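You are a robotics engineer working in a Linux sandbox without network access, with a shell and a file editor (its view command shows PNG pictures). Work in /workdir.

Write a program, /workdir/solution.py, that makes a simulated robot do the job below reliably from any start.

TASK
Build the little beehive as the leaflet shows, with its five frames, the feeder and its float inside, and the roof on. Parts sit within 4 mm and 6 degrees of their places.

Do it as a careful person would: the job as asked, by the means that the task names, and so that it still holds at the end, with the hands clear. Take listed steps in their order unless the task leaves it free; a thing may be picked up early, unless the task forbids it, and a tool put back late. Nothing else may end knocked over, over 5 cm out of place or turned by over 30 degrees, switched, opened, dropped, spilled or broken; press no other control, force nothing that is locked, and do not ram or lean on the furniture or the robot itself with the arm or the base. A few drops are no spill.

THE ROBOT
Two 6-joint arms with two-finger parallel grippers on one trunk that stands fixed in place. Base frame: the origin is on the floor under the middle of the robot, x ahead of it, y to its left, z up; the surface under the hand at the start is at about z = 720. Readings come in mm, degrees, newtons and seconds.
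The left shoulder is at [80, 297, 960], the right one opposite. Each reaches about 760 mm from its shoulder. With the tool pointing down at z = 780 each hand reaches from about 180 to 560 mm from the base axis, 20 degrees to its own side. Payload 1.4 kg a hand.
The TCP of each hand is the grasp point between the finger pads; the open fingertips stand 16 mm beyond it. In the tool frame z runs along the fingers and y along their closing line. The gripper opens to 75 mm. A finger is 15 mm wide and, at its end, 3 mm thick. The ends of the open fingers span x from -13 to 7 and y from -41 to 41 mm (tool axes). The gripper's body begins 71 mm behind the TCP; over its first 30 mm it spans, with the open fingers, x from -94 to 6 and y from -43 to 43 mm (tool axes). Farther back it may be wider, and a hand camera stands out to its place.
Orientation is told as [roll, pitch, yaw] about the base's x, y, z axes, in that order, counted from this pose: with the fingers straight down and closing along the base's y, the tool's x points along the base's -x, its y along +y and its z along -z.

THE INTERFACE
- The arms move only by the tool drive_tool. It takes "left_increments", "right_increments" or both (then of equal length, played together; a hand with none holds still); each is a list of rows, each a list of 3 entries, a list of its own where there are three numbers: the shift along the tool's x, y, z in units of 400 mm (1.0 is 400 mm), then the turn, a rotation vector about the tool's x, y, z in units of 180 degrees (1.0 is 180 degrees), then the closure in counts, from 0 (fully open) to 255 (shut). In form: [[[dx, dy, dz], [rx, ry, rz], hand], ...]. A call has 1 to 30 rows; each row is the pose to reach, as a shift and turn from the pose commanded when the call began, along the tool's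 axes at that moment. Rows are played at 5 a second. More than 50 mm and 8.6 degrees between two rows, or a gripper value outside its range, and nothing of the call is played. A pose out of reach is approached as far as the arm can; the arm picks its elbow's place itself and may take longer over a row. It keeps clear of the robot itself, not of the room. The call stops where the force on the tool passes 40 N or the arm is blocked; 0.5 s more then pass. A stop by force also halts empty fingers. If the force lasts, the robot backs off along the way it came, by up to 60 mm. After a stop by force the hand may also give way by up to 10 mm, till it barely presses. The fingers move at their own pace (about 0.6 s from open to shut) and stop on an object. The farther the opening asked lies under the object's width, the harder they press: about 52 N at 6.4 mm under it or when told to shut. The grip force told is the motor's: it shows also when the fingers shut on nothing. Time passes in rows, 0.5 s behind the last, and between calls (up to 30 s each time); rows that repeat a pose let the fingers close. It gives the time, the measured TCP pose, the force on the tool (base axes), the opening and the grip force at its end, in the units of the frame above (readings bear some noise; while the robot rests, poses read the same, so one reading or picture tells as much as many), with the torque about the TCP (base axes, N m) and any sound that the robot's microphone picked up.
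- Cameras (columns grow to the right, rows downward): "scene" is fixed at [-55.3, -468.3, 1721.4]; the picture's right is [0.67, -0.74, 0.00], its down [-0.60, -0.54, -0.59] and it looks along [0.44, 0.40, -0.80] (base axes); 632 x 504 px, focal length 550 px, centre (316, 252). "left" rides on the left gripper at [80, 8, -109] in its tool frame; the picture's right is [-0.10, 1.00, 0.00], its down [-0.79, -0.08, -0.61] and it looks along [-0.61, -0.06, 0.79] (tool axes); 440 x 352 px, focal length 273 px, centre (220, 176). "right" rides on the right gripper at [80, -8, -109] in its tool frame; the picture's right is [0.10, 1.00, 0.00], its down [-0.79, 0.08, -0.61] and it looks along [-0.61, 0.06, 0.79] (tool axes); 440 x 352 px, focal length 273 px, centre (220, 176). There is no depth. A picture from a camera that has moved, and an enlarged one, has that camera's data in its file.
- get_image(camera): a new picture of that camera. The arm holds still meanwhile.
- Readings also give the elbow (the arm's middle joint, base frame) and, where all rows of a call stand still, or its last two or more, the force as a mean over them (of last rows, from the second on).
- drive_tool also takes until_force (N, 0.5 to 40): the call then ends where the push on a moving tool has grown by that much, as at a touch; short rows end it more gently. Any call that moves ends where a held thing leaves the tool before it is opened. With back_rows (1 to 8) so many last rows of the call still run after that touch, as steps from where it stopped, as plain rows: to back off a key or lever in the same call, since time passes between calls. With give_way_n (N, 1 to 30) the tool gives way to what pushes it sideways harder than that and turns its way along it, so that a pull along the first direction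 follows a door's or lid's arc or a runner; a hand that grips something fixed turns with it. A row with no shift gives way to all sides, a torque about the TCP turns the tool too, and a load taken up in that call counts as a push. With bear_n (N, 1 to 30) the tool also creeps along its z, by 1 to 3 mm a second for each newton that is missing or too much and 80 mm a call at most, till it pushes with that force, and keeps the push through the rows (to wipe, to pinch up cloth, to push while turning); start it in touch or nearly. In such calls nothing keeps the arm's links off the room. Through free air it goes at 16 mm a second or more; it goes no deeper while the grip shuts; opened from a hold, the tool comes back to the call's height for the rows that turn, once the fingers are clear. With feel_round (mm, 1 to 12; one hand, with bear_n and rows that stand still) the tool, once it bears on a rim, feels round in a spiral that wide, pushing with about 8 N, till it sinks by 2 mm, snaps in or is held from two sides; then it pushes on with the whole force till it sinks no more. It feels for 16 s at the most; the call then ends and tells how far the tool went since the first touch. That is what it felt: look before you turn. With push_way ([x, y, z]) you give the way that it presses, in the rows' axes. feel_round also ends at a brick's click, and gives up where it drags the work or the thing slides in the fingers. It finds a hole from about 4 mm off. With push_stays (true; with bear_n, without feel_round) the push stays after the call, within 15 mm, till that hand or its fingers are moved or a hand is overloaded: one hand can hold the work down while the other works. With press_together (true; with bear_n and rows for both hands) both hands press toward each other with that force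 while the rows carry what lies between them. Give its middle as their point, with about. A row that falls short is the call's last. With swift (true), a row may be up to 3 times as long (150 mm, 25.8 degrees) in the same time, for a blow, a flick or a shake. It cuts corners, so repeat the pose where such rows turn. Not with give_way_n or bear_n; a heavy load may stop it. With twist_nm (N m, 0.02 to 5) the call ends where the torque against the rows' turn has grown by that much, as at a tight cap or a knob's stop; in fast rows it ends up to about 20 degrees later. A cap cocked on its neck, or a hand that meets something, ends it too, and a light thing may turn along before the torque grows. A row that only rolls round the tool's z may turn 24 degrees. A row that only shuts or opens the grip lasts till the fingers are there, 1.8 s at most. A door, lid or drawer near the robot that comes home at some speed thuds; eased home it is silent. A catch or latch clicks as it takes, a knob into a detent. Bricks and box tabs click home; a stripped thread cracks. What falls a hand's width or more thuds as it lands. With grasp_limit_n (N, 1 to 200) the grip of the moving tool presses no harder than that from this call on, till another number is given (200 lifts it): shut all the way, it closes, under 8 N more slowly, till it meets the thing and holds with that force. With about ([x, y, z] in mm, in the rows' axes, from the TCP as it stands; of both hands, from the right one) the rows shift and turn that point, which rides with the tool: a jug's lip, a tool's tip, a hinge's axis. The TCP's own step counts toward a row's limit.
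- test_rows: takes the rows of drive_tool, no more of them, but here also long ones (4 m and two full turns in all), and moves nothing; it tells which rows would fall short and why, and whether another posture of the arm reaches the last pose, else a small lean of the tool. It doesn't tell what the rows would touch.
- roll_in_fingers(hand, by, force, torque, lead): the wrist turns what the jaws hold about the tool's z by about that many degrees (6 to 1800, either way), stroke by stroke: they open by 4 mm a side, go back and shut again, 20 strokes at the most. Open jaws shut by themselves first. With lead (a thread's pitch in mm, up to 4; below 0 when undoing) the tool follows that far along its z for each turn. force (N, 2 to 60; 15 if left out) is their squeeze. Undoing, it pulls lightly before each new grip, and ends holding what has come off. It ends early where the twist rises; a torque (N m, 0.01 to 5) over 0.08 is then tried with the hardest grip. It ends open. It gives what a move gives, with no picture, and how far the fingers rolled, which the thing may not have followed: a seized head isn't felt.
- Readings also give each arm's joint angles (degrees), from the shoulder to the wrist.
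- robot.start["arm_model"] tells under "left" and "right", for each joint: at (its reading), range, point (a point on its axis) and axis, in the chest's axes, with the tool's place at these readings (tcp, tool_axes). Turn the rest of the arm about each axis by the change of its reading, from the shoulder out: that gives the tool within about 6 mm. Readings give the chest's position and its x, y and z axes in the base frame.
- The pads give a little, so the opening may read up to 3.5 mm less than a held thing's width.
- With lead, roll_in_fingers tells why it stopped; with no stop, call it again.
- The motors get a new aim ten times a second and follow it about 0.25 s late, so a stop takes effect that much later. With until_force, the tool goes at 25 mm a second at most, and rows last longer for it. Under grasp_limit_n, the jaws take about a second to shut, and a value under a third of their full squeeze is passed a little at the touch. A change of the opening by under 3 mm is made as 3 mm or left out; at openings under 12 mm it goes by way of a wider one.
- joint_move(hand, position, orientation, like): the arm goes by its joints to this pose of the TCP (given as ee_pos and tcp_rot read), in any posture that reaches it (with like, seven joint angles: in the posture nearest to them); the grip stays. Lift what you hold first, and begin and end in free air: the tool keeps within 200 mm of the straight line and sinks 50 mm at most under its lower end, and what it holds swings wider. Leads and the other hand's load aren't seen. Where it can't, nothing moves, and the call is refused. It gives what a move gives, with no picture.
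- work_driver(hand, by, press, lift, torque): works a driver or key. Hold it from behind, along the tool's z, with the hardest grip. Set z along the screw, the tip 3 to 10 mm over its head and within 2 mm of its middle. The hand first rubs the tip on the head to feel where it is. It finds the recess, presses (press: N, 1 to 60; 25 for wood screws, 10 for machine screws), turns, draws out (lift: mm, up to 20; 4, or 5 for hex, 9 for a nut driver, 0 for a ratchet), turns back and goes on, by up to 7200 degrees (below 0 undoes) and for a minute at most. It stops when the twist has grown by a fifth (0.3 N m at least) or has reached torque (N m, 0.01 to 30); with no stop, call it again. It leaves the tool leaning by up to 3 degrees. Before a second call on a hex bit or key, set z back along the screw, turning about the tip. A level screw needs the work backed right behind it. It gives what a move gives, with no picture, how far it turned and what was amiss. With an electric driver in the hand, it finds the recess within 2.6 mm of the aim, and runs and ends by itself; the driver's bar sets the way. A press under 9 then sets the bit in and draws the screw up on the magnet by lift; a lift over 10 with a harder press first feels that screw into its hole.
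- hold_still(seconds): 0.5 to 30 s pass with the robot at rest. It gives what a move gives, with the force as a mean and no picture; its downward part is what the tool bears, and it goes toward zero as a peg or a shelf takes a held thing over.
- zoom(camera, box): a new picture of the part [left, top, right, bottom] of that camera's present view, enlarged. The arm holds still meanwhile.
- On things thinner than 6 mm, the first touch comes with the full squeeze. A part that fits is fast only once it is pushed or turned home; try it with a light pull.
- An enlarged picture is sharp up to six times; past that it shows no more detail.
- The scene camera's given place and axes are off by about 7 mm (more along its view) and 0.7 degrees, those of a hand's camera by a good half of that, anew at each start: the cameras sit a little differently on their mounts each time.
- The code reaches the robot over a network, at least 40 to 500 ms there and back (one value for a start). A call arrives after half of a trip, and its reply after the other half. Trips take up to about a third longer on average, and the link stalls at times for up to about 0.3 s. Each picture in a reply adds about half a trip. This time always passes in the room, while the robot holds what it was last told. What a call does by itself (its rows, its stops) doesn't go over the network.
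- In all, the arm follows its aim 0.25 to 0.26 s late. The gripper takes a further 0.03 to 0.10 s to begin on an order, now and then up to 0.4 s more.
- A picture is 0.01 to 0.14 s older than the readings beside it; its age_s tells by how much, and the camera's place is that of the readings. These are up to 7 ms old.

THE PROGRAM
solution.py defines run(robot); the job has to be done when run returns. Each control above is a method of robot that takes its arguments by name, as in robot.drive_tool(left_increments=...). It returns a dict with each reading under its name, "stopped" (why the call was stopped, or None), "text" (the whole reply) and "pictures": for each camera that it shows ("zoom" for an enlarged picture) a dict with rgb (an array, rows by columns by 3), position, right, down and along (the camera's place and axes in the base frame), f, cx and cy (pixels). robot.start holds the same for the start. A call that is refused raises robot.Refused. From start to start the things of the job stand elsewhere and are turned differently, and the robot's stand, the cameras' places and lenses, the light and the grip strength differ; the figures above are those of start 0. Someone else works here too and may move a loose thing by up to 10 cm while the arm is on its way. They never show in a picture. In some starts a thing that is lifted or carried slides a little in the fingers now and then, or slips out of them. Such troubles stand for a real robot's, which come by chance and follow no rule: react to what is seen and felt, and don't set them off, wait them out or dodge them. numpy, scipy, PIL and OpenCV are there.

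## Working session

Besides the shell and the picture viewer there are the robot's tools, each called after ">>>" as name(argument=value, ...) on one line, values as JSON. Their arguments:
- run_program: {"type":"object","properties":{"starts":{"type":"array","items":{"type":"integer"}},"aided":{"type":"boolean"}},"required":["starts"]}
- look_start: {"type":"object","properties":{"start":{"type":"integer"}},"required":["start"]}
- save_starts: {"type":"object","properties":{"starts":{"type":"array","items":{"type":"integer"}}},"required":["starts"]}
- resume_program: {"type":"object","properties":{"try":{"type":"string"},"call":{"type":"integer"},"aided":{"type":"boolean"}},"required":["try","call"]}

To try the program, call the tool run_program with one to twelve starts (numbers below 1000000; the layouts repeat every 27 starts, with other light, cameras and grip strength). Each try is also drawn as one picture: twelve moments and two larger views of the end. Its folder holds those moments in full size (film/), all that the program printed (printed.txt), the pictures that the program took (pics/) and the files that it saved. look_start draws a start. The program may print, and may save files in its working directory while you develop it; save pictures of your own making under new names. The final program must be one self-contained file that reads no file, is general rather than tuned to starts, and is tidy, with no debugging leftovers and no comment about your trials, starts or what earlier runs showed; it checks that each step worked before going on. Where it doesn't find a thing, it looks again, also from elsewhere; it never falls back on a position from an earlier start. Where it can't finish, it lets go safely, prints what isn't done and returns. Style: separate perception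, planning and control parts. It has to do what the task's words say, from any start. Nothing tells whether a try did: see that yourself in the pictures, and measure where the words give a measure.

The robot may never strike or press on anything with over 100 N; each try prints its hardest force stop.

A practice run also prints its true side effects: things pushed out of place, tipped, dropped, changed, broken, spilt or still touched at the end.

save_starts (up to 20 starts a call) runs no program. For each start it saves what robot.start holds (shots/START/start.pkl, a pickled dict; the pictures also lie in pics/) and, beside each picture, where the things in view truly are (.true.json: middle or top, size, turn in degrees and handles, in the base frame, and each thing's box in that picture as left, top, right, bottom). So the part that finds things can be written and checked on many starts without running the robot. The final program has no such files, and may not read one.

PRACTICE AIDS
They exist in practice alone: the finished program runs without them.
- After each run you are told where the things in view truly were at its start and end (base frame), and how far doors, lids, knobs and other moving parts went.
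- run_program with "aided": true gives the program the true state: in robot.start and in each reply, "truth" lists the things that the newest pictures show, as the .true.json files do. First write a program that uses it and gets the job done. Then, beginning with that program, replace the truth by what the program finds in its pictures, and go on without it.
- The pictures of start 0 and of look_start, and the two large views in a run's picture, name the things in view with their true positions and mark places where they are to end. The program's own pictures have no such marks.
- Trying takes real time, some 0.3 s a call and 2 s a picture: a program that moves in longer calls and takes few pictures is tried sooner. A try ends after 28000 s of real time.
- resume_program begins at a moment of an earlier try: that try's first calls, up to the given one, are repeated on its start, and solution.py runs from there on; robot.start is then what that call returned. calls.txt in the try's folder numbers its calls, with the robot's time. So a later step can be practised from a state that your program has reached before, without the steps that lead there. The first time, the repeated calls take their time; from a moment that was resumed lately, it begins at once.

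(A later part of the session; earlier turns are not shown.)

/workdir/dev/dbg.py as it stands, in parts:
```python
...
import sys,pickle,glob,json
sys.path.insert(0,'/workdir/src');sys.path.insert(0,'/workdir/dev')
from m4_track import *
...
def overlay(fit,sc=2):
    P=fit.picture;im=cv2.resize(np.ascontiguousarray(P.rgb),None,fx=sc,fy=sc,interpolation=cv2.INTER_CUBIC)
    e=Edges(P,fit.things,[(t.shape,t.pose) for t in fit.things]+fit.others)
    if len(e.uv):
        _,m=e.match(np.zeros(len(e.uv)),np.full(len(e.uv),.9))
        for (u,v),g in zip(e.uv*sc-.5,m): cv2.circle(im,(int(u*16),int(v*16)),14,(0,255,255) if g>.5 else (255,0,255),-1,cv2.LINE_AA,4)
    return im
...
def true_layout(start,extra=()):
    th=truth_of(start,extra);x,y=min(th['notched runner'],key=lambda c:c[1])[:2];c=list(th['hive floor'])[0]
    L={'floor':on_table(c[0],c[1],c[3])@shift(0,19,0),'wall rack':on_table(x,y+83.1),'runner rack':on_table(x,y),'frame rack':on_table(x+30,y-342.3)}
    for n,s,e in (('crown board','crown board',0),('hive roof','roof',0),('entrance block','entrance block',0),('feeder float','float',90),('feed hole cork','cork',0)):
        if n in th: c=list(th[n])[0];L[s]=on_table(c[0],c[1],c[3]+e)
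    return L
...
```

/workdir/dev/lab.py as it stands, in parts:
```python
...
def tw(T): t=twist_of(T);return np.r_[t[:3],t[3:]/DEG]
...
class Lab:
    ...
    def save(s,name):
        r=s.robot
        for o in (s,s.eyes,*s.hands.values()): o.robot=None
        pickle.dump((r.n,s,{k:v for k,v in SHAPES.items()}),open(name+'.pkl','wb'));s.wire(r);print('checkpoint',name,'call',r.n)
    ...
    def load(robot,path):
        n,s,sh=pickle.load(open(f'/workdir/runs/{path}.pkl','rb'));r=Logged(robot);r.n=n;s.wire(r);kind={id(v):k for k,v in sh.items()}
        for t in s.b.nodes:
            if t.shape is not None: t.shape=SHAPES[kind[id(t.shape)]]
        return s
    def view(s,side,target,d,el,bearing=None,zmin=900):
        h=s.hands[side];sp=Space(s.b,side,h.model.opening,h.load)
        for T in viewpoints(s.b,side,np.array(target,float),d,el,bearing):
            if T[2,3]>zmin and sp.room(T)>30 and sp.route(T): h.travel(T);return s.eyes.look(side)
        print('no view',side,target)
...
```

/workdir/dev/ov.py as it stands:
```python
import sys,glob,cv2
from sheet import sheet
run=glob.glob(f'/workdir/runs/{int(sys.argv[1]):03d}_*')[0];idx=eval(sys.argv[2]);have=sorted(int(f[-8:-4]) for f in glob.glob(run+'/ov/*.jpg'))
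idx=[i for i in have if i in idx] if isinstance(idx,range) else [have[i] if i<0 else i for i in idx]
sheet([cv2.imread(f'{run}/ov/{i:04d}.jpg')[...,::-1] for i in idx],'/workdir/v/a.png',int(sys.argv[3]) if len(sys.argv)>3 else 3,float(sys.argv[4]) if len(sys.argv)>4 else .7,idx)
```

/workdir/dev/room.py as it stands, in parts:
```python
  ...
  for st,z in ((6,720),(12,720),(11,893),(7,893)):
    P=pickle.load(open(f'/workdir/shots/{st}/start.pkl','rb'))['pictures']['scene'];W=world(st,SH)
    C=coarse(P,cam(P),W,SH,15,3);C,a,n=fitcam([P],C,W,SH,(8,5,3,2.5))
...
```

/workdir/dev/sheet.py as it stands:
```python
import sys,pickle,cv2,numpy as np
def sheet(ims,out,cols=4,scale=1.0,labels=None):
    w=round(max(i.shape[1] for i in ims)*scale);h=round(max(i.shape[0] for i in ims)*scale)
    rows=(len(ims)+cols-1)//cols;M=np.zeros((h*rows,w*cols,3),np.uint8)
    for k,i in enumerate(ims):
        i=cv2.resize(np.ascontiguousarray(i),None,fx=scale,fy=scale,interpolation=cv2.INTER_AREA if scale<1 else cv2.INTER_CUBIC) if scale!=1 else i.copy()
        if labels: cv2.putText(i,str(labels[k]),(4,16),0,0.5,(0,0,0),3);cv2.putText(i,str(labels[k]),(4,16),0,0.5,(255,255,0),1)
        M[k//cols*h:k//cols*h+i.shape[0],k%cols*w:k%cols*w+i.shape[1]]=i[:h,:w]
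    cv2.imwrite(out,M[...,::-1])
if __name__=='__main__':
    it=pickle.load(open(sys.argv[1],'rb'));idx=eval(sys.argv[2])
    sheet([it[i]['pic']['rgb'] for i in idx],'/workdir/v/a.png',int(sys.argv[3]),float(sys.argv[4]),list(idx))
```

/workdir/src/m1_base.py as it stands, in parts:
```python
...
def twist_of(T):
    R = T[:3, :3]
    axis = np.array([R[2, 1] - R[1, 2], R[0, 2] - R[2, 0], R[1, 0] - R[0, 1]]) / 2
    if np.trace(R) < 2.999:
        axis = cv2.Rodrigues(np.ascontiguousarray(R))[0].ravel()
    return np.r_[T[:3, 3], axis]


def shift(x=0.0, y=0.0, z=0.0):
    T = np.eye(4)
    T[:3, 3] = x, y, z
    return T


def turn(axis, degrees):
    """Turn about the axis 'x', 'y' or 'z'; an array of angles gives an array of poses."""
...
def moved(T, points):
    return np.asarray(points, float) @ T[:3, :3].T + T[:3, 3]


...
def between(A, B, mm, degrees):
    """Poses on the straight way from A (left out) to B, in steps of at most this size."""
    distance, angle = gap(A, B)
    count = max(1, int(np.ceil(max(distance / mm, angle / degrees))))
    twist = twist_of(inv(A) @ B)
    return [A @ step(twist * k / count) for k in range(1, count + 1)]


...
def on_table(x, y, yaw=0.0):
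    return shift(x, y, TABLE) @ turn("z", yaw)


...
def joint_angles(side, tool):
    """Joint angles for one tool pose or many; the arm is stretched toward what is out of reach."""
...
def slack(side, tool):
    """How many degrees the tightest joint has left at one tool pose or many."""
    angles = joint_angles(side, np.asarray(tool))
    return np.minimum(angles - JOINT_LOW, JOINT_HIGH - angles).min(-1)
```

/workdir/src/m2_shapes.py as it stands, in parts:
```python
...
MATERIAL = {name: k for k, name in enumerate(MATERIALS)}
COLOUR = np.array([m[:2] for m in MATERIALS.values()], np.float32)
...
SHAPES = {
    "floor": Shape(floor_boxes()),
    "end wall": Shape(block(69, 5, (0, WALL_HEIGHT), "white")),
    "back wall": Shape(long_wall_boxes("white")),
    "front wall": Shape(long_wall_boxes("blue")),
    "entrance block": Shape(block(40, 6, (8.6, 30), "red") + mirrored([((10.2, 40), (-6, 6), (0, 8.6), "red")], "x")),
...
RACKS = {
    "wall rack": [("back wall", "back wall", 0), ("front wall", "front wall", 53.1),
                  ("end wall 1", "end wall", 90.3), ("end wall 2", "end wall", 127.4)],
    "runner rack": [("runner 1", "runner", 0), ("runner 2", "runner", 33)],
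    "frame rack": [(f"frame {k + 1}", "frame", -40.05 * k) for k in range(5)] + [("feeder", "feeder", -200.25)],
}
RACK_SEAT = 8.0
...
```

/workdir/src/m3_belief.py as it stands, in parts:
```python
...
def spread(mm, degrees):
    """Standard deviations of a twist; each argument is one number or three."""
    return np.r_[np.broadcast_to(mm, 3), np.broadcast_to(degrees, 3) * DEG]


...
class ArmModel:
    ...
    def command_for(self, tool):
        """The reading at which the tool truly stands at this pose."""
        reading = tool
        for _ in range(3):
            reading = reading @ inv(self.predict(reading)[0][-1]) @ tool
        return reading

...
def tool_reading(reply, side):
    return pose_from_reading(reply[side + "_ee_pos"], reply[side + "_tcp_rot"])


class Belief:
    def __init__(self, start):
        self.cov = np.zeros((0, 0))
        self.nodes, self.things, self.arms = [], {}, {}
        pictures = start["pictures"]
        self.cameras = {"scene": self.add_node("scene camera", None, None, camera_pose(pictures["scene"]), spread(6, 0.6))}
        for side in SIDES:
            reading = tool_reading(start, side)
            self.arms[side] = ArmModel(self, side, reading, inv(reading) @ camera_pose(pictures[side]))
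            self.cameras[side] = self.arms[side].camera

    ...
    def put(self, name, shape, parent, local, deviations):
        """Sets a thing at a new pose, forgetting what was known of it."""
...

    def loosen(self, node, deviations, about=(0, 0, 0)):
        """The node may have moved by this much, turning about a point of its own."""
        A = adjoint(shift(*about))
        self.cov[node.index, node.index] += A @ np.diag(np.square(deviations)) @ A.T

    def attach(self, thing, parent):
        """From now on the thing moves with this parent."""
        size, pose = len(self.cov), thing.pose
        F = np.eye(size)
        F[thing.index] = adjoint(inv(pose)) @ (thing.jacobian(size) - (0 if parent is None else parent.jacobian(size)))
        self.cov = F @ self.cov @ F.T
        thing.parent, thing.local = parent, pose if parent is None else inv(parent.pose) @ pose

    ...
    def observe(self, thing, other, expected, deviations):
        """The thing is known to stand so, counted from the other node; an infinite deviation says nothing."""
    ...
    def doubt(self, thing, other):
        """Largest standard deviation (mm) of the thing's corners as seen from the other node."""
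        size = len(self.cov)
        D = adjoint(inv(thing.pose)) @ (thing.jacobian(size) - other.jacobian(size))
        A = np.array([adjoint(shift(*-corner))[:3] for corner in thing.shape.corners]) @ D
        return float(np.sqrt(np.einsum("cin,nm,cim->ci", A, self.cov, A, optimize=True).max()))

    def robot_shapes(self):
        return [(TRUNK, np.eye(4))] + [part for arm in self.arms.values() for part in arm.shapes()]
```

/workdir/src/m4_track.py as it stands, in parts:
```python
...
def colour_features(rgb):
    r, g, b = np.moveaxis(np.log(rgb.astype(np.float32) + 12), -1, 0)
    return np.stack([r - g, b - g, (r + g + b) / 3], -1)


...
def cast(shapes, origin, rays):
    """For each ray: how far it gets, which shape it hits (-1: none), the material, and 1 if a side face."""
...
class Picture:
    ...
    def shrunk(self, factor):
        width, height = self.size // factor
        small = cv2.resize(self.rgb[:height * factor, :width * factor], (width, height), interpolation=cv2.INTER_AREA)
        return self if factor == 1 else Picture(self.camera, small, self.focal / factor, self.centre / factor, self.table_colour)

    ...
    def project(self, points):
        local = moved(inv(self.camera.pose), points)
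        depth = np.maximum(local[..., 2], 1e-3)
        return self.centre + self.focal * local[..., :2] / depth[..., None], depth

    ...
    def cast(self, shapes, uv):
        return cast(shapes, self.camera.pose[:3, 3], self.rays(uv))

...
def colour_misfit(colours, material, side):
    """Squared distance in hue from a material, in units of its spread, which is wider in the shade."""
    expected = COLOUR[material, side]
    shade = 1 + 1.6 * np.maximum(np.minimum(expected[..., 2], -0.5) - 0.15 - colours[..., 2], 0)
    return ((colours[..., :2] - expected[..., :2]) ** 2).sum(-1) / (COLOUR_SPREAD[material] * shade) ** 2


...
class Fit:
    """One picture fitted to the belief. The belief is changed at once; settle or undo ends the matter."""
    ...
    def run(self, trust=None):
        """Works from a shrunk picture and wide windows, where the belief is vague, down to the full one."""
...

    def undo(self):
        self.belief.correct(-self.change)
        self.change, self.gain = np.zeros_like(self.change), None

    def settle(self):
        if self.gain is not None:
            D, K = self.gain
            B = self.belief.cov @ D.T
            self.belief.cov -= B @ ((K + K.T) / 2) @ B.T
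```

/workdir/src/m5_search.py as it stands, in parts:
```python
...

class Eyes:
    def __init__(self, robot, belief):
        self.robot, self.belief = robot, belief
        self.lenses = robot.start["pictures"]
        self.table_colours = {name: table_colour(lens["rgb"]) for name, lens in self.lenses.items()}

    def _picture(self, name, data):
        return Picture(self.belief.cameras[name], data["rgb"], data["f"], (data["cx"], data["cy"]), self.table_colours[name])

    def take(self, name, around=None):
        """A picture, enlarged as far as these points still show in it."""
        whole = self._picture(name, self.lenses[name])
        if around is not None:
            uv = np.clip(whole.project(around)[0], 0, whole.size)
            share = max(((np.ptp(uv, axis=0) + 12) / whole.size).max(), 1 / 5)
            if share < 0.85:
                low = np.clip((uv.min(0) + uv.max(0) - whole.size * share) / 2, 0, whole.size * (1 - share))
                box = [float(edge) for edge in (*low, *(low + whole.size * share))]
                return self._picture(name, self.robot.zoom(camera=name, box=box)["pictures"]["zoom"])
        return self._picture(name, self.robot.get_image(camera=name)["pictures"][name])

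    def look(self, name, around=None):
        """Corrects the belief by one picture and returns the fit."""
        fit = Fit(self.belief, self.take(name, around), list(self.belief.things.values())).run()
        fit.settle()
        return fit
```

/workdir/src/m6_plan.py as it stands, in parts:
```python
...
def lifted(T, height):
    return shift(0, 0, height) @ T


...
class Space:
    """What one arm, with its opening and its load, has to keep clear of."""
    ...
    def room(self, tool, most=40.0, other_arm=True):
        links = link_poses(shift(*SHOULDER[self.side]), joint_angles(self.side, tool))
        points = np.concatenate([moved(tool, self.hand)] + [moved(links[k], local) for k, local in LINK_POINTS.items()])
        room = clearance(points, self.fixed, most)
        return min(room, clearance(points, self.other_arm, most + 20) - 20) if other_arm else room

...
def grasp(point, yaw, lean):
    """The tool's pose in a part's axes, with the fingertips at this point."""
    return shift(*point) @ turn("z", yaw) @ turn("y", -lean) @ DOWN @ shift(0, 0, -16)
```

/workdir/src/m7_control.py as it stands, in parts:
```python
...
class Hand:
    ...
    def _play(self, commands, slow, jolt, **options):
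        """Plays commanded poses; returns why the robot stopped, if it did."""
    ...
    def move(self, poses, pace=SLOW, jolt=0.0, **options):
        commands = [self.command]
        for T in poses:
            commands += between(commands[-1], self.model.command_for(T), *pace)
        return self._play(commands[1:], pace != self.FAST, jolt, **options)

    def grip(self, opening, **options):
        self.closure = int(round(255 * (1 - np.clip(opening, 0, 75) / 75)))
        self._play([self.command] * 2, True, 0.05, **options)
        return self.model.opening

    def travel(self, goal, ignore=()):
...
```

View /workdir/v/a.png

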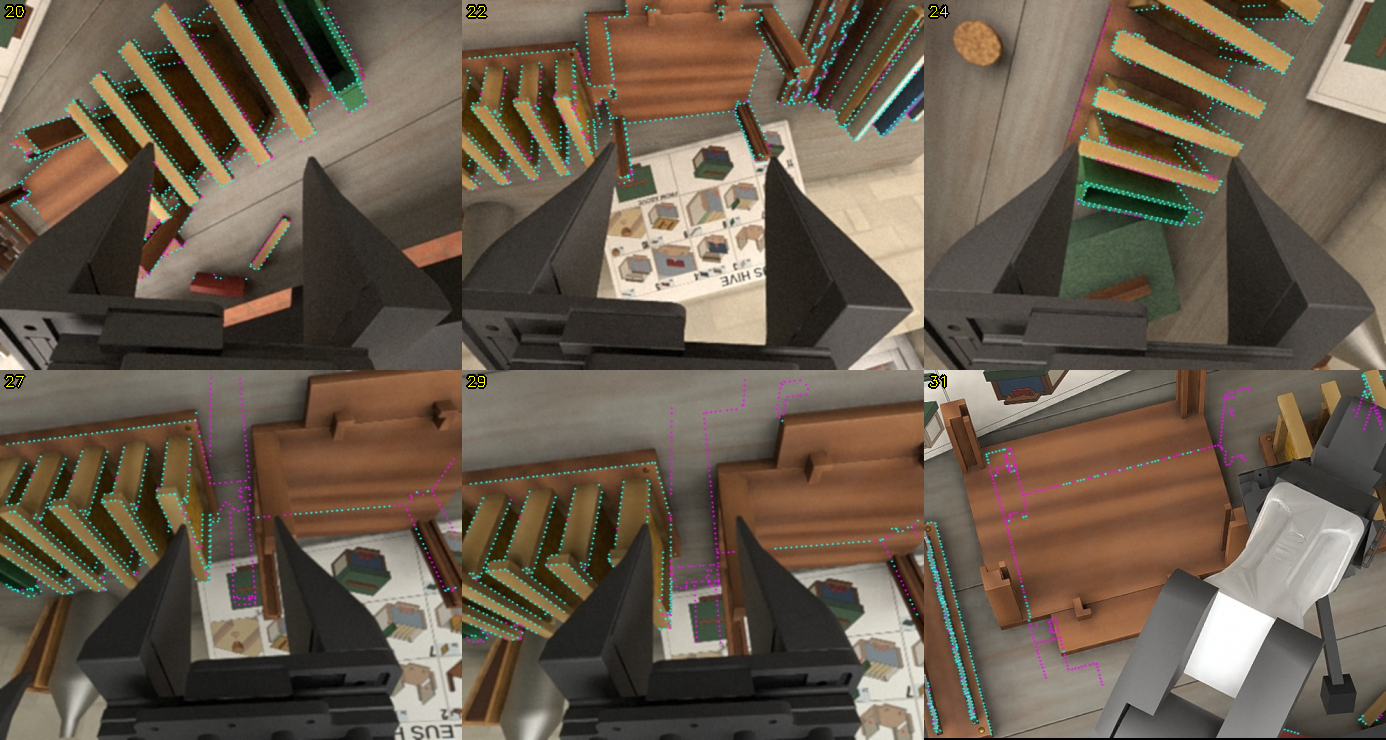

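```bash
cd /workdir/src; python3 - <<'E'
s=open('m5_search.py').read()
a=s.index('class Eyes:')
s=s[:a]+'''def likeness(colours, material):
    """From 0 to 1: how well each colour suits a material, in the light or in the shade."""
    misfit = np.minimum(colour_misfit(colours, material, 0), colour_misfit(colours, material, 1))
    top, side = COLOUR[material, :, 2]
    misfit += (np.maximum(np.maximum(colours[..., 2] - top - 0.2, side - 0.45 - colours[..., 2]), 0) / 0.15) ** 2
    return 1 / (1 + 0.04 * np.exp(np.minimum(misfit, 40) / 2))


class Search:
    """Looks for a group of shapes on the table by comparing drawings of it with a picture's colours."""

    def __init__(self, picture, group, known):
        self.picture, self.group = picture, group
        corners = np.concatenate([moved(T, shape.corners) for shape, T in group])
        self.corners = np.array(list(itertools.product(*zip(corners.min(0), corners.max(0)))))
        self.middle, self.length = self.corners.mean(0), np.ptp(corners, axis=0).max()
        axis = picture.rays(picture.size[None] / 2)[0]
        self.scale = picture.focal * max(-axis[2], 0.5) / (picture.camera.pose[2, 3] - TABLE)
        self.spacing = int(np.clip(self.length * self.scale / 45, 1, 8))
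        small = picture.shrunk(self.spacing)
        colours = colour_features(cv2.GaussianBlur(small.rgb, (0, 0), 0.5)) - picture.table_colour
        coarse = max(1, 4 // self.spacing)
        pixels = small.pixels(coarse)
        covered = small.cast(known, pixels.reshape(-1, 2))[1].reshape(pixels.shape[:2]) >= 0
        covered = cv2.resize(covered.astype(np.uint8), tuple(small.size), interpolation=cv2.INTER_NEAREST)
        self.free = 1 - cv2.dilate(covered, np.ones((3, 3))).astype(np.float32)
        table = likeness(colours, MATERIAL["table"])
        materials = np.unique(np.concatenate([shape.material for shape, _ in group]))
        self.evidence = {m: (2 * likeness(colours, m) - 1 - table) * self.free for m in materials}
        self.alike = np.maximum(np.max(list(self.evidence.values()), axis=0), 0)
        self.small = small

    def _spot(self, uv):
        """The place at the group's middle height that shows at these pixels."""
        origin, rays = self.small.camera.pose[:3, 3], self.small.rays(uv)
        return origin + rays * ((TABLE + self.middle[2] - origin[2]) / np.minimum(rays[:, 2:], -0.05))

    def seeds(self, material, allowed, count):
        """Places with much of this material around them."""
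        width = self.length * self.scale / self.spacing
        heat = cv2.GaussianBlur(np.maximum(self.evidence[material], 0), (0, 0), width / 7).ravel()
        spots = self._spot(self.small.pixels(1).reshape(-1, 2))
        heat = heat * allowed(spots)
        for _ in range(count):
            if heat.max() < 0.06:
                return
            spot = spots[heat.argmax()]
            heat = heat * (np.linalg.norm(spots - spot, axis=1) > max(0.45 * self.length, 25))
            yield spot

    def _pose(self, spot, yaw):
        return on_table(*spot[:2], yaw) @ shift(-self.middle[0], -self.middle[1], 0)

    def compare(self, spot, yaw, leeway):
        """Score, best place within leeway (a share of the length), and the share of the group in view."""
        T = self._pose(spot, yaw)
        outline = self.small.project(moved(T, self.corners))[0]
        low, high = np.floor(outline.min(0)).astype(int) - 3, np.ceil(outline.max(0)).astype(int) + 3
        if (high - low).max() > 200:
            return -np.inf, spot, 0.0
        pixels = self.small.pixels(1, low, high)
        _, owner, material, _ = self.small.cast([(shape, T @ local) for shape, local in self.group], pixels.reshape(-1, 2))
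        inside, material = (owner >= 0).reshape(pixels.shape[:2]), material.reshape(pixels.shape[:2])
        around = (cv2.dilate(inside.astype(np.uint8), np.ones((5, 5))) > 0) & ~inside
        reach = max(1, int(leeway * (high - low).max()))
        window = self.small.pixels(1, low - reach, high + reach).astype(np.float32) - 0.5

        def total(image, mask):
            return cv2.matchTemplate(cv2.remap(image, window, None, cv2.INTER_NEAREST), mask.astype(np.float32), cv2.TM_CCORR)

        score = sum(total(image, inside & (material == m)) for m, image in self.evidence.items()) - 0.7 * total(self.alike, around)
        row, column = np.unravel_index(score.argmax(), score.shape)
        found = self._spot(self.small.project(spot)[0][None] + [column - reach, row - reach])[0]
        area = max(inside.sum(), 1)
        return score.max() / area, found, total(self.free, inside)[row, column] / area

    def best_near(self, spot, yaws):
        """Score, share in view and pose of the best fit near this place, for each good yaw."""
        results = sorted(((*self.compare(spot, yaw, 0.3), yaw) for yaw in yaws), key=lambda r: -r[0])
        for _, spot, _, yaw in results[:3]:
            for turn_by in (5, 2.5) if len(yaws) > 1 else (0, 0):
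                score, spot, share, yaw = max(((*self.compare(spot, a, 0.08), a) for a in {yaw - turn_by, yaw, yaw + turn_by}), key=lambda r: r[0])
            yield score, share, self._pose(spot, yaw)


# For the search: a thing's telling material and the yaws that look different.
LOOKS = {
    "wall rack": ("blue", [0]), "frame rack": ("pine", [0]), "roof": ("felt", range(0, 180, 15)),
    "floor": ("wood", range(0, 360, 15)), "runner rack": ("wood", [0]), "crown board": ("pine", range(0, 180, 15)),
    "entrance block": ("red", range(0, 180, 15)), "float": ("pine", range(0, 180, 10)), "cork": ("cork", [0]),
}


def within_work(spots):
    return (spots[:, 0] > 140) & (spots[:, 0] < 700) & (np.abs(spots[:, 1]) < 950)


'''+s[a:s.index('    def look(')]+'''    def _fit(self, picture):
        """Fits the picture; things that don't show where they are believed to be get no say."""
        fit = Fit(self.belief, picture, list(self.belief.things.values())).run()
        doubtful = (fit.support < 0.3) & (fit.count > 0)
        if fit.count[doubtful].sum() > 12:
            fit.undo()
            fit.run(trust=1.0 - doubtful)
        return fit

    def look(self, name, around=None):
        """Corrects the belief by one picture and returns the fit."""
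        fit = self._fit(self.take(name, around))
        fit.settle()
        return fit

    def _try_pose(self, picture, name, pose):
        """Sets a thing, and what stands in it, at this pose and fits the picture."""
        thing = self.belief.put(name, SHAPES[name], None, pose, spread((5, 5, 0.1), (0.03, 0.03, 1 if name in RACKS else 4)))
        for part, kind, y in RACKS.get(name, ()):
            self.belief.put(part, SHAPES[kind], thing, shift(0, y, RACK_SEAT), spread((0.7, 0.3, 0.2), (0.3, 0.05, 0.1)))
        return Fit(self.belief, picture, list(self.belief.things.values())).run()

    def find(self, picture, name, allowed=within_work):
        """Searches a picture for a thing that isn't in the belief; puts it there if its edges bear it out."""
        material, yaws = LOOKS[name]
        names = [name] + [part for part, _, _ in RACKS.get(name, ())]
        group = [(SHAPES[name], np.eye(4))] + [(SHAPES[kind], shift(0, y, RACK_SEAT)) for _, kind, y in RACKS.get(name, ())]
        known = [(thing.shape, thing.pose) for thing in self.belief.things.values()] + self.belief.robot_shapes()
        search = Search(picture, group, known)
        guesses = [guess for spot in search.seeds(MATERIAL[material], allowed, 4) for guess in search.best_near(spot, yaws)]
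        rated = []
        for score, share, pose in sorted(guesses, key=lambda guess: -guess[0])[:4]:
            if share > 0.5 and score > 0.3 * share:
                fit = self._try_pose(picture, name, pose)
                support, count = fit.seen(names)
                rated.append((support + score, support, count, pose, score, share))
                fit.undo()
                self.belief.forget(names)
        self.rated = rated
        rated = [r for r in rated if r[1] > 0.55 and r[2] >= 8]
        if rated:
            self._try_pose(picture, name, max(rated, key=lambda r: r[0])[3]).settle()
        return bool(rated)
'''
open('m5_search.py','w').write(s)
s=open('m4_track.py').read()
s=s.replace('''    def undo(self):''','''    def seen(self, names):
        """The share of these things' edge samples that found an edge, and how many there were."""
        chosen = np.array([thing.name in names for thing in self.things])
        count = self.count[chosen].sum()
        return (self.support * self.count)[chosen].sum() / max(count, 1), count

    def undo(self):''')
open('m4_track.py','w').write(s)
s=open('m3_belief.py').read()
s=s.replace('''    def loosen(''','''    def forget(self, names):
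        for name in names:
            self.things.pop(name, None)

    def loosen(''')
open('m3_belief.py','w').write(s)
E
cd ../dev; cat > t5.py <<'E'
from dbg import *
from m5_search import *
import time
ims=[]
for st in eval(sys.argv[1]):
    d=pickle.load(open(f'/workdir/shots/{st}/start.pkl','rb'));b=Belief(d);e=Eyes(type('R',(),dict(start=d)),b);L=true_layout(st);out=[];t=time.time()
    for cam in ('scene','left','right'):
        pic=e._picture(cam,d['pictures'][cam])
        if cam!='scene': f=e._fit(pic);out.append('|%s %.2f/%d'%(cam,*f.seen(b.things)));f.settle()
        for n in LOOKS:
            if n in b.things: continue
            if e.find(pic,n):
                r=max(e.rated,key=lambda r:r[0]);x=twist_of(inv(L[n])@b.things[n].pose) if n in L else np.zeros(6)
                a=x[5]/DEG;a=a if n=='floor' else 0 if n=='cork' else (a+90)%180-90
                out.append('%s%s(%.0f,%.0f s%.2f c%.2f)'%('!!' if np.hypot(*x[:2])>25 or abs(a)>8 else '',n[:6],np.hypot(*x[:2]),a,r[1],r[4]))
        if cam=='scene':
            f=Fit(b,pic,list(b.things.values()));ims.append(overlay(f,1.5))
    print(st,'%.0fs'%(time.time()-t),*out,'MISSING',[n for n in LOOKS if n not in b.things])
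sheet(ims[:6],'/workdir/v/a.png',3,.55)
E
python3 t5.py "range(14)"
```

```text
0 7s frame (10,-0 s0.80 c0.38) floor(9,0 s0.80 c0.77) runner(9,0 s0.76 c0.52) entran(8,0 s0.86 c0.55) cork(8,0 s0.92 c0.67) |left 0.84/453 wall r(8,0 s0.85 c0.24) float(9,1 s0.77 c0.64) |right 0.72/119 roof(0,0 s0.86 c0.71) MISSING ['crown board']
1 6s frame (4,-1 s0.73 c0.50) floor(2,-0 s0.72 c0.75) runner(1,-1 s0.73 c0.40) crown (0,-0 s0.78 c0.54) entran(2,-1 s0.87 c0.61) !!float(568,51 s0.86 c0.59) |left 0.70/382 |right 0.74/149 roof(0,0 s0.84 c0.66) cork(0,0 s0.88 c0.72) MISSING ['wall rack']
2 6s floor(7,-0 s0.73 c0.56) runner(5,-0 s0.63 c0.34) !!float(1122,84 s0.65 c0.50) cork(0,0 s0.71 c0.43) |left 0.71/178 wall r(7,0 s0.80 c0.19) entran(8,0 s0.84 c0.72) |right 0.00/0 roof(0,0 s0.89 c0.68) MISSING ['frame rack', 'crown board']
3 7s frame (2,-0 s0.73 c0.56) floor(4,-0 s0.81 c0.76) runner(2,-0 s0.72 c0.51) crown (4,0 s0.80 c0.71) entran(3,-0 s0.80 c0.46) !!float(750,-18 s0.74 c0.61) cork(0,0 s0.88 c0.64) |left 0.62/312 wall r(2,-0 s0.79 c0.23) |right 0.00/0 roof(0,0 s0.77 c0.72) MISSING []
4 8s frame (15,-1 s0.77 c0.46) floor(15,-0 s0.78 c0.76) runner(16,-1 s0.76 c0.40) crown (21,-1 s0.61 c0.34) entran(16,-0 s0.84 c0.62) !!float(568,-36 s0.80 c0.64) cork(0,0 s0.89 c0.81) |left 0.70/312 wall r(16,0 s0.84 c0.27) |right 0.59/45 roof(0,0 s0.77 c0.63) MISSING []
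5 9s crown (11,1 s0.82 c0.79) entran(16,0 s0.89 c0.79) |left 0.00/0 floor(6,-2 s0.84 c0.44) runner(4,-0 s0.76 c0.41) float(0,0 s0.69 c0.68) cork(5,0 s0.89 c0.64) |right 0.74/96 frame (6,-1 s0.74 c0.68) MISSING ['wall rack', 'roof']
6 14s frame (6,-0 s0.79 c0.58) roof(0,0 s0.87 c0.74) crown (6,0 s0.89 c0.76) entran(5,-1 s0.68 c0.19) !!float(620,22 s0.68 c0.51) cork(0,0 s0.89 c0.60) |left 0.79/286 floor(3,-0 s0.81 c0.76) runner(3,-0 s0.72 c0.51) |right 0.67/408 MISSING ['wall rack']
7 8s frame (9,0 s0.70 c0.64) roof(0,0 s0.86 c0.62) !!runner(269,-1 s0.55 c0.56) crown (9,-0 s0.88 c0.85) entran(9,1 s0.89 c0.63) float(10,0 s0.66 c0.41) cork(0,0 s0.89 c0.56) |left 0.79/232 wall r(8,0 s0.86 c0.25) |right 0.74/367 MISSING ['floor']
8 12s frame (7,0 s0.73 c0.60) roof(6,0 s0.83 c0.73) |left 0.00/0 wall r(7,0 s0.87 c0.27) crown (6,0 s0.89 c0.63) |right 0.79/531 floor(7,0 s0.86 c0.65) MISSING ['runner rack', 'entrance block', 'float', 'cork']
9 8s floor(14,1 s0.75 c0.60) !!runner(39,1 s0.61 c0.32) crown (18,0 s0.77 c0.52) entran(15,2 s0.83 c0.34) float(0,0 s0.81 c0.66) |left 0.65/499 |right 0.00/0 roof(18,-5 s0.87 c0.59) cork(0,0 s0.70 c0.44) MISSING ['wall rack', 'frame rack']
10 5s frame (2,-1 s0.74 c0.51) floor(2,-1 s0.78 c0.71) crown (4,-0 s0.70 c0.33) !!float(614,-66 s0.86 c0.57) cork(0,0 s0.90 c0.59) |left 0.00/0 entran(11,2 s0.88 c0.70) |right 0.77/156 roof(0,0 s0.82 c0.69) MISSING ['wall rack', 'runner rack']
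11 15s roof(0,0 s0.84 c0.63) crown (18,-1 s0.88 c0.62) cork(0,0 s0.84 c0.40) |left 0.72/152 wall r(15,-0 s0.70 c0.33) |right 0.79/214 frame (13,-1 s0.70 c0.36) float(11,-1 s0.85 c0.23) MISSING ['floor', 'runner rack', 'entrance block']
12 9s frame (7,-0 s0.74 c0.61) roof(0,0 s0.82 c0.73) floor(8,-0 s0.80 c0.78) crown (10,-1 s0.90 c0.48) float(7,-2 s0.89 c0.41) cork(0,0 s0.88 c0.61) |left 0.88/254 wall r(9,-0 s0.77 c0.38) entran(9,-0 s0.89 c0.74) |right 0.76/441 MISSING ['runner rack']
13 6s wall r(4,0 s0.87 c0.31) floor(2,-0 s0.80 c0.80) crown (2,0 s0.88 c0.81) !!float(122,-16 s0.68 c0.58) cork(0,0 s0.73 c0.38) |left 0.77/341 runner(3,0 s0.76 c0.61) |right 0.65/168 frame (3,-0 s0.73 c0.60) MISSING ['roof', 'entrance block']
```

```bash
cat > /workdir/solution.py <<'E'
import sys; sys.path.insert(0,'/workdir/dev')
from lab import *
def post_grasp(L):
    F=L.T['floor'].pose;best=None;sp=Space(L.b,'left',45)
    for sx,sy,yaw,lean in itertools.product((1,-1),(1,-1),(0,90,180,270),(0,10,20)):
        G=grasp((sx*106.2,sy*76.2,POST_TOP-30),yaw,lean);T=F@G;q=min(slack('left',T),slack('left',lifted(T,50)))-lean*.1
        if (best is None or q>best[0]) and sp.room(T)>5: best=(q,G,sx,sy,yaw,lean)
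    print(best[0],best[2:]);return best[1]
def run(robot):
    L=Lab.load(robot,'010_start6/cal')
    h=L.hands['left'];fl=L.T['floor'];h.grip(45)
    for k in range(3):
        G=post_grasp(L);h.travel(lifted(fl.pose@G,50));f=L.eyes.look('left')
        if f.seen(['floor'])[0]>.45: break
        L.b.forget(['floor']);print('find',L.eyes.find(L.eyes.take('scene'),'floor') or L.eyes.find(L.eyes.take('left'),'floor'),fl.pose[:3,3])
    F=fl.pose
    h.move([fl.pose@G]);L.eyes.look('left');print('err',tw(inv(fl.pose@G)@h.pose))
    print('width',h.grip(0),h.reply['left_finger_force'],h.reply['left_force'])
    L.b.loosen(fl,spread((1,1,.2),(.1,.1,1)));L.eyes.look('scene',moved(fl.pose,fl.shape.corners));print('floor',tw(inv(F)@fl.pose))
    L.b.attach(fl,h.model);G=inv(fl.pose)@h.pose;F=fl.pose
    for goal in (shift(-40,-10,0)@F,shift(-60,-20,0)@F@turn('z',-15),shift(-80,-20,0)@F@turn('z',-35)):
        st=h.move([T@G for T in between(fl.pose,goal,8,3)],jolt=.3)
        L.b.loosen(fl,spread(2,2),about=G[:3,3]);L.eyes.look('left');L.eyes.look('scene',moved(fl.pose,fl.shape.corners));L.eyes.look('right')
        print(st,'floor vs goal',tw(inv(goal)@fl.pose),'read-cmd',tw(inv(h.command)@h.model.reading),h.reply['left_force'],h.reply['left_ft_torque'],'in hand',tw(inv(G)@inv(fl.pose)@h.pose))
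    L.b.attach(fl,None);h.grip(45);h.move([lifted(h.pose,50)]);L.b.loosen(fl,spread(2,1));L.eyes.look('left');L.eyes.look('right');print('floor',tw(inv(goal)@fl.pose));L.save('slid')
E
```

```text
(no output)
```

>>> resume_program(try="010_start6", call=24)

```text
start 6: the program ran to its end; ended at 89 s after 26 calls; force stops 0; side effects: none; picture: runs/011_start6/film.png
truly, at the start (base frame, mm): hive floor middle [373.0, 181.0, 785.0], turned -91.0 degrees; hive end wall middle [375.0, 580.0, 785.0], turned -90.0 degrees; hive end wall middle [375.0, 543.0, 785.0], turned -90.0 degrees; hive front wall middle [375.0, 500.0, 785.0], turned 0.0 degrees; hive back wall middle [375.0, 447.0, 785.0], turned 0.0 degrees; notched runner middle [375.0, 403.0, 743.0], turned 0.0 degrees; notched runner middle [375.0, 370.0, 743.0], turned 0.0 degrees; comb frame middle [405.0, 28.0, 774.0], turned -90.0 degrees; comb frame middle [405.0, -12.0, 774.0], turned -90.0 degrees; comb frame middle [405.0, -52.0, 774.0], turned -90.0 degrees; comb frame middle [405.0, -92.0, 774.0], turned -90.0 degrees; comb frame middle [405.0, -132.0, 774.0], turned -90.0 degrees; syrup feeder middle [405.0, -172.0, 774.0], turned -90.0 degrees; feeder float middle [211.0, -1.0, 726.0], turned 29.0 degrees; entrance block middle [187.0, 105.0, 735.0], turned 57.0 degrees; crown board middle [370.0, 747.0, 734.0], turned 31.0 degrees
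truly, at the end (base frame, mm): hive floor middle [352.0, 204.0, 785.0], turned -124.0 degrees; hive end wall middle [375.0, 580.0, 785.0], turned -90.0 degrees; hive end wall middle [375.0, 543.0, 785.0], turned -90.0 degrees; hive front wall middle [375.0, 500.0, 785.0], turned 0.0 degrees; hive back wall middle [375.0, 447.0, 785.0], turned 0.0 degrees; notched runner middle [375.0, 403.0, 743.0], turned 0.0 degrees; notched runner middle [375.0, 370.0, 743.0], turned 0.0 degrees; comb frame middle [405.0, 28.0, 774.0], turned -90.0 degrees; comb frame middle [405.0, -12.0, 774.0], turned -90.0 degrees; comb frame middle [405.0, -52.0, 774.0], turned -90.0 degrees; comb frame middle [405.0, -92.0, 774.0], turned -90.0 degrees; comb frame middle [405.0, -132.0, 774.0], turned -90.0 degrees; syrup feeder middle [405.0, -172.0, 774.0], turned -90.0 degrees; feeder float middle [211.0, -1.0, 726.0], turned 29.0 degrees; entrance block middle [187.0, 105.0, 735.0], turned 57.0 degrees; crown board middle [370.0, 747.0, 734.0], turned 31.0 degrees
46.14112171011374 (1, -1, 90, 20)
find True [448.27 208.68 720.  ]
47.19989238130062 (1, -1, 90, 20)
err [-0.5   1.36 -2.02 -0.41 -0.07 -0.55]
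width 21.8 56.0 [-0.7, 0.1, 0.3]
floor [-0.55  0.19 -0.02  0.   -0.06 -0.08]
None floor vs goal [ 1.6   4.45 -0.26 -0.01  0.05 -0.77] read-cmd [-2.67 -1.17  0.36  0.19 -0.48  0.72] [4.7, -0.6, 1.8] [-0.06, 0.4, -0.15] in hand [-0.46  0.13 -0.2  -0.   -0.39 -0.03]
None floor vs goal [-1.57  0.37  0.06 -0.03  0.01  1.65] read-cmd [-3.87 -1.19  0.9  -0.15 -0.71 -1.19] [2.6, -1.2, 0.9] [-0.15, 0.02, 0.28] in hand [-0.38 -0.02  0.12  0.09 -0.65  0.18]
None floor vs goal [-2.5  -2.88 -0.27 -0.05 -0.01  2.3 ] read-cmd [-2.41  0.16  0.14 -0.55 -0.68 -2.1 ] [2.2, -1.2, 1.0] [-0.07, -0.02, 0.31] in hand [ 0.02  0.11 -0.17  0.3  -0.65  0.22]
floor [-2.45 -3.48  0.43 -0.13  0.03  2.25]
checkpoint slid call 50
```

```bash
cd /workdir
cat >> dev/lab.py <<'E'
def choose(L,side,thing,places,points,width,opening,rise,leans=range(0,45,5),yaws=(0,180),post=np.eye(4),near=()):
    H=L.T['floor'].pose;C=[]
    for p,a,l,V in itertools.product(points,yaws,leans,places):
        G=grasp(p,a,l);A=thing.pose@G;B=H@V@G
        q=slack(side,np.array([A,lifted(A,min(rise,110)),B,lifted(B,rise)])).min();C.append((min(q,20)-.1*abs(l)-.12*abs(p[0]),q,p,a,l,V,G))
    sp=Space(L.b,side,opening);sp2=Space(L.b,side,width+4,ignore=[thing,*near])
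    for c in sorted(C,key=lambda c:-c[0]):
        if sp.room(thing.pose@c[6],other_arm=False)>1 and sp2.room(H@c[5]@c[6],other_arm=False)>1: print('grasp',thing.name,side,c[1:5]);return c[5],c[6]
def servo(L,h,target,cams,tol=(.5,.3),n=4,around=None,tag=''):
    for k in range(n):
        for c in cams: L.eyes.look(c,None if around is None or c==h.side else around())
        cur,goal=target();e=tw(inv(goal)@cur);print(' ',tag,'err',e,'read-cmd',tw(inv(h.command)@h.model.reading)[:3])
        if (np.abs(e[:2]).max()<tol[0] and np.abs(e[3:]).max()<tol[1]) or k==n-1: return e
        R=h.model.reading;h._play([h.model.command_for(goal@inv(cur)@h.pose)@inv(R)@h.command],True,0)
def pick(L,side,thing,G,opening,up=45,**kw):
    h=L.hands[side];h.grip(opening);h.travel(lifted(thing.pose@G,45));f=L.eyes.look(side);print('seen',f.seen([thing.name]))
    h.move([thing.pose@G]);servo(L,h,lambda:(thing.pose@G@inv(G)@inv(thing.pose)@h.pose@inv(G),thing.pose),[side],(.8,.7),2,tag='pick')
    w=h.grip(0,**kw);print('width',w,h.reply[side+'_finger_force'],h.reply[side+'_force'])
    L.b.attach(thing,h.model);L.b.loosen(thing,spread((.7,1.5,.7),(1,.5,1)),about=G[:3,3]);L.b.observe(thing,h.model,inv(G),np.r_[np.inf,.3,np.inf,.4*DEG,np.inf,.3*DEG]);h.load=thing
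    h.move([lifted(h.pose,up)],jolt=.1);L.eyes.look(side);print('in hand',tw(inv(thing.pose)@h.pose@inv(G)),h.reply[side+'_grip_width'])
E
cat > /workdir/solution.py <<'E'
import sys; sys.path.insert(0,'/workdir/dev')
from lab import *
def run(robot):
    L=Lab.load(robot,'011_start6/slid')
    h=L.hands['left'];fl=L.T['floor'];w=L.T['end wall 1']
    P=shift(END_WALL_X,0,FLOOR_TOP)@turn('z',90)
    V,G=choose(L,'left',w,[P,P@turn('z',180)],[(x,0,95) for x in (0,20,-20)],10,28,125)
    L.view('right',moved(fl.pose,(0,0,150)),500,35,zmin=930)
    pick(L,'left',w,G,28)
    h.travel(lifted(fl.pose@V,130)@inv(w.local))
    around=lambda:np.r_[moved(w.pose,w.shape.corners),moved(fl.pose,fl.shape.corners[1::2])]
    servo(L,h,lambda:(w.pose,lifted(fl.pose@V,130)),['left','right','scene'],n=1,around=around,tag='hover');print('in hand',tw(inv(w.pose)@h.pose@inv(G)),L.b.doubt(w,fl))
    h.move([lifted(fl.pose@V,118)@inv(w.local)])
    servo(L,h,lambda:(w.pose,lifted(fl.pose@V,118)),['left','right'],(.3,.2),n=6,around=around,tag='low');print('in hand',tw(inv(w.pose)@h.pose@inv(G)),L.b.doubt(w,fl))
    L.save('hover')
    for k in range(3):
        st=h._play([lifted(h.command,-d) for d in (2,4,5)],True,.1);L.b.loosen(fl,spread((.5,.5,0),(0,0,.3)))
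        servo(L,h,lambda:(w.pose,lifted(fl.pose@V,115)),['left','right'],n=1,around=around,tag='down');print(st,h.reply['left_force'])
E
```

```text
(no output)
```

>>> resume_program(try="011_start6", call=50)

```text
start 6: the program ran to its end; ended at 146 s after 42 calls; force stops 0; side effects: hv end1 is still touched; picture: runs/012_start6/film.png
truly, at the start (base frame, mm): hive floor middle [373.0, 181.0, 785.0], turned -91.0 degrees; hive end wall middle [375.0, 580.0, 785.0], turned -90.0 degrees; hive end wall middle [375.0, 543.0, 785.0], turned -90.0 degrees; hive front wall middle [375.0, 500.0, 785.0], turned 0.0 degrees; hive back wall middle [375.0, 447.0, 785.0], turned 0.0 degrees; notched runner middle [375.0, 403.0, 743.0], turned 0.0 degrees; notched runner middle [375.0, 370.0, 743.0], turned 0.0 degrees; comb frame middle [405.0, 28.0, 774.0], turned -90.0 degrees; comb frame middle [405.0, -12.0, 774.0], turned -90.0 degrees; comb frame middle [405.0, -52.0, 774.0], turned -90.0 degrees; comb frame middle [405.0, -92.0, 774.0], turned -90.0 degrees; comb frame middle [405.0, -132.0, 774.0], turned -90.0 degrees; syrup feeder middle [405.0, -172.0, 774.0], turned -90.0 degrees; feeder float middle [211.0, -1.0, 726.0], turned 29.0 degrees; entrance block middle [187.0, 105.0, 735.0], turned 57.0 degrees; crown board middle [370.0, 747.0, 734.0], turned 31.0 degrees
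truly, at the end (base frame, mm): hive floor middle [352.0, 204.0, 785.0], turned -124.0 degrees; hive end wall middle [375.0, 580.0, 785.0], turned -90.0 degrees; hive end wall middle [308.0, 105.0, 897.0], turned -124.0 degrees; hive front wall middle [375.0, 500.0, 785.0], turned 0.0 degrees; hive back wall middle [375.0, 447.0, 785.0], turned 0.0 degrees; notched runner middle [375.0, 403.0, 743.0], turned 0.0 degrees; notched runner middle [375.0, 370.0, 743.0], turned 0.0 degrees; comb frame middle [405.0, 28.0, 774.0], turned -90.0 degrees; comb frame middle [405.0, -12.0, 774.0], turned -90.0 degrees; comb frame middle [405.0, -52.0, 774.0], turned -90.0 degrees; comb frame middle [405.0, -92.0, 774.0], turned -90.0 degrees; comb frame middle [405.0, -132.0, 774.0], turned -90.0 degrees; syrup feeder middle [405.0, -172.0, 774.0], turned -90.0 degrees; feeder float middle [211.0, -1.0, 726.0], turned 29.0 degrees; entrance block middle [187.0, 105.0, 735.0], turned 57.0 degrees; crown board middle [370.0, 747.0, 734.0], turned 31.0 degrees
grasp end wall 1 left (np.float64(19.57560213996885), (0, 0, 95), 0, 10)
seen (np.float64(0.7997535095126502), np.int64(79))
  pick err [-0.63  0.54  1.79 -0.01  0.09 -0.04] read-cmd [ 0.13  0.91 -2.03]
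width 9.2 55.8 [-1.7, -0.2, 1.2]
in hand [-0.57 -0.08  1.25  0.2   0.06 -0.04] 9.2
  hover err [-1.32 -2.98  0.6   0.02 -0.02 -0.46] read-cmd [ 1.07 -0.83 -0.78]
in hand [-1.26 -0.04  2.2   0.12  0.25  0.01] 0.24373990249316538
  low err [-1.92 -0.79  1.17 -0.01  0.03 -0.12] read-cmd [ 1.41 -0.83 -1.67]
  low err [-0.67  0.34 -1.75  0.01  0.34  0.09] read-cmd [ 1.78 -0.59  0.04]
  low err [ 2.11  0.47  0.65  0.06 -0.1   0.13] read-cmd [-0.12 -0.68 -0.16]
  low err [-1.35  0.82 -1.56  0.08  0.27  0.12] read-cmd [ 0.75 -0.01  1.02]
  low err [-0.65  0.53 -0.36 -0.    0.04 -0.11] read-cmd [1.56 0.6  1.25]
  low err [ 1.39  0.4   0.92  0.01 -0.29 -0.1 ] read-cmd [1.11 0.82 0.92]
in hand [-1.36 -0.1   2.28  0.02  0.28 -0.01] 0.12966805713085436
checkpoint hover call 83
  down err [ 0.5   0.42  0.01  0.04 -0.11 -0.11] read-cmd [ 1.03 -0.26 -0.51]
None [1.1, -0.2, 0.5]
  down err [ 0.45  0.35 -4.38  0.06 -0.09 -0.12] read-cmd [ 0.87  0.25 -1.08]
None [1.4, -1.0, 0.1]
  down err [  0.62   0.42 -10.22   0.07  -0.2   -0.15] read-cmd [0.91 0.25 0.14]
None [-1.4, 0.1, -0.3]
```

```bash
cd /workdir/dev; python3 ov.py 12 "range(60,68)" 3 .7; tail -4 ../runs/012_start6/looks.txt | cut -c1-200
```

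```text
88 left camera 273 end wall 1:0.89/62 frame rack:0.76/43 frame 1:0.70/38 frame 2:0.87/41 frame 3:0.89/43 frame 4:0.86/43 frame 5:0.84/48 feeder:0.62/36 float:0.84/23 floor:0.85/125
89 right camera 598 wall rack:0.86/24 back wall:0.72/13 end wall 1:0.84/161 runner rack:0.85/19 runner 1:0.81/32 runner 2:0.67/47 floor:0.74/257
91 left camera 273 end wall 1:0.87/63 frame rack:0.77/40 frame 1:0.73/42 frame 2:0.86/39 frame 3:0.89/41 frame 4:0.80/41 frame 5:0.86/46 feeder:0.60/38 float:0.85/24 floor:0.87/123
92 right camera 608 wall rack:0.83/26 back wall:0.68/7 end wall 1:0.83/155 runner rack:0.85/20 runner 1:0.80/45 runner 2:0.71/49 floor:0.74/256
```

View /workdir/v/a.png

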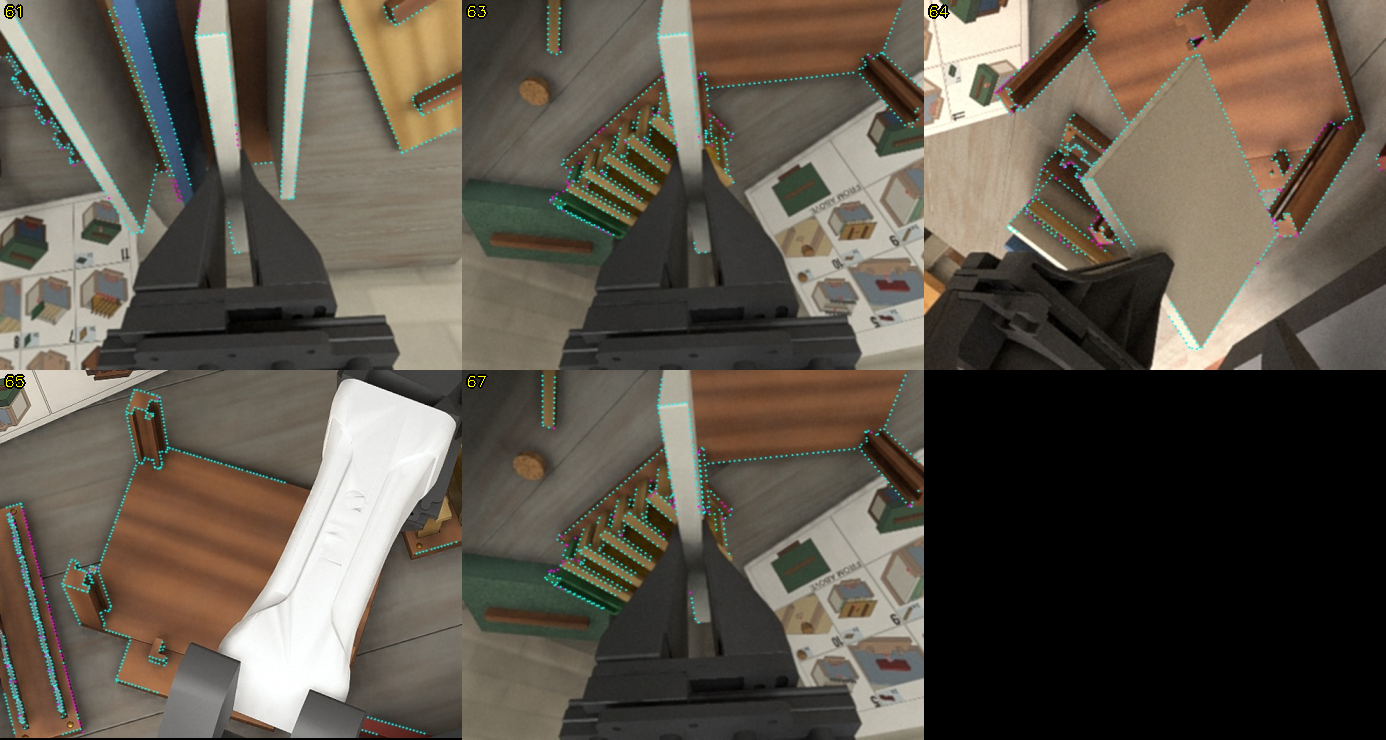

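```bash
cat > /workdir/solution.py <<'E'
import sys; sys.path.insert(0,'/workdir/dev')
from lab import *
def run(robot):
    L=Lab.load(robot,'012_start6/hover');h=L.hands['left'];h._play([lifted(h.command,15)],True,0);C=h.command;log=[]
    def rd(tag,r=None):
        R=tool_reading(r or h.reply,'left');dq=joint_angles('left',R)-joint_angles('left',h.command)
        print(tag,'cmd',h.command[:3,3]-C[:3,3],'read-cmd',R[:3,3]-h.command[:3,3],'dq',dq,(r or h.reply)['left_force'])
    rd('start')
    for k in range(3): rd('hold',robot.hold_still(seconds=1))
    for k in range(5): h._play([C],True,0);rd('zero1')
    for k in range(4): h._play([C]*10,True,0);rd('zero10')
    for ax in (0,1,2):
        for d in (.6,1.2,1.8,2.4,1.8,1.2,.6,0): h._play([shift(*(np.eye(3)[ax]*d))@C],True,0);rd('step%d'%ax)
    rng=np.random.default_rng(0)
    for k in range(6):
        T=shift(*rng.uniform(-2,2,3))@C
        h._play([shift(*(np.array([1,1,1])*a))@T for a in (3,-2.5,2,-1.6,1.2,-.8,.4,0,0)],True,0);rd('dither')
    for k in range(6):
        T=shift(*rng.uniform(-2,2,3))@C
        h._play([lifted(T,a) for a in (6,6,5,4,3,2,1,0)],True,0);rd('from above')
E
```

```text
(no output)
```

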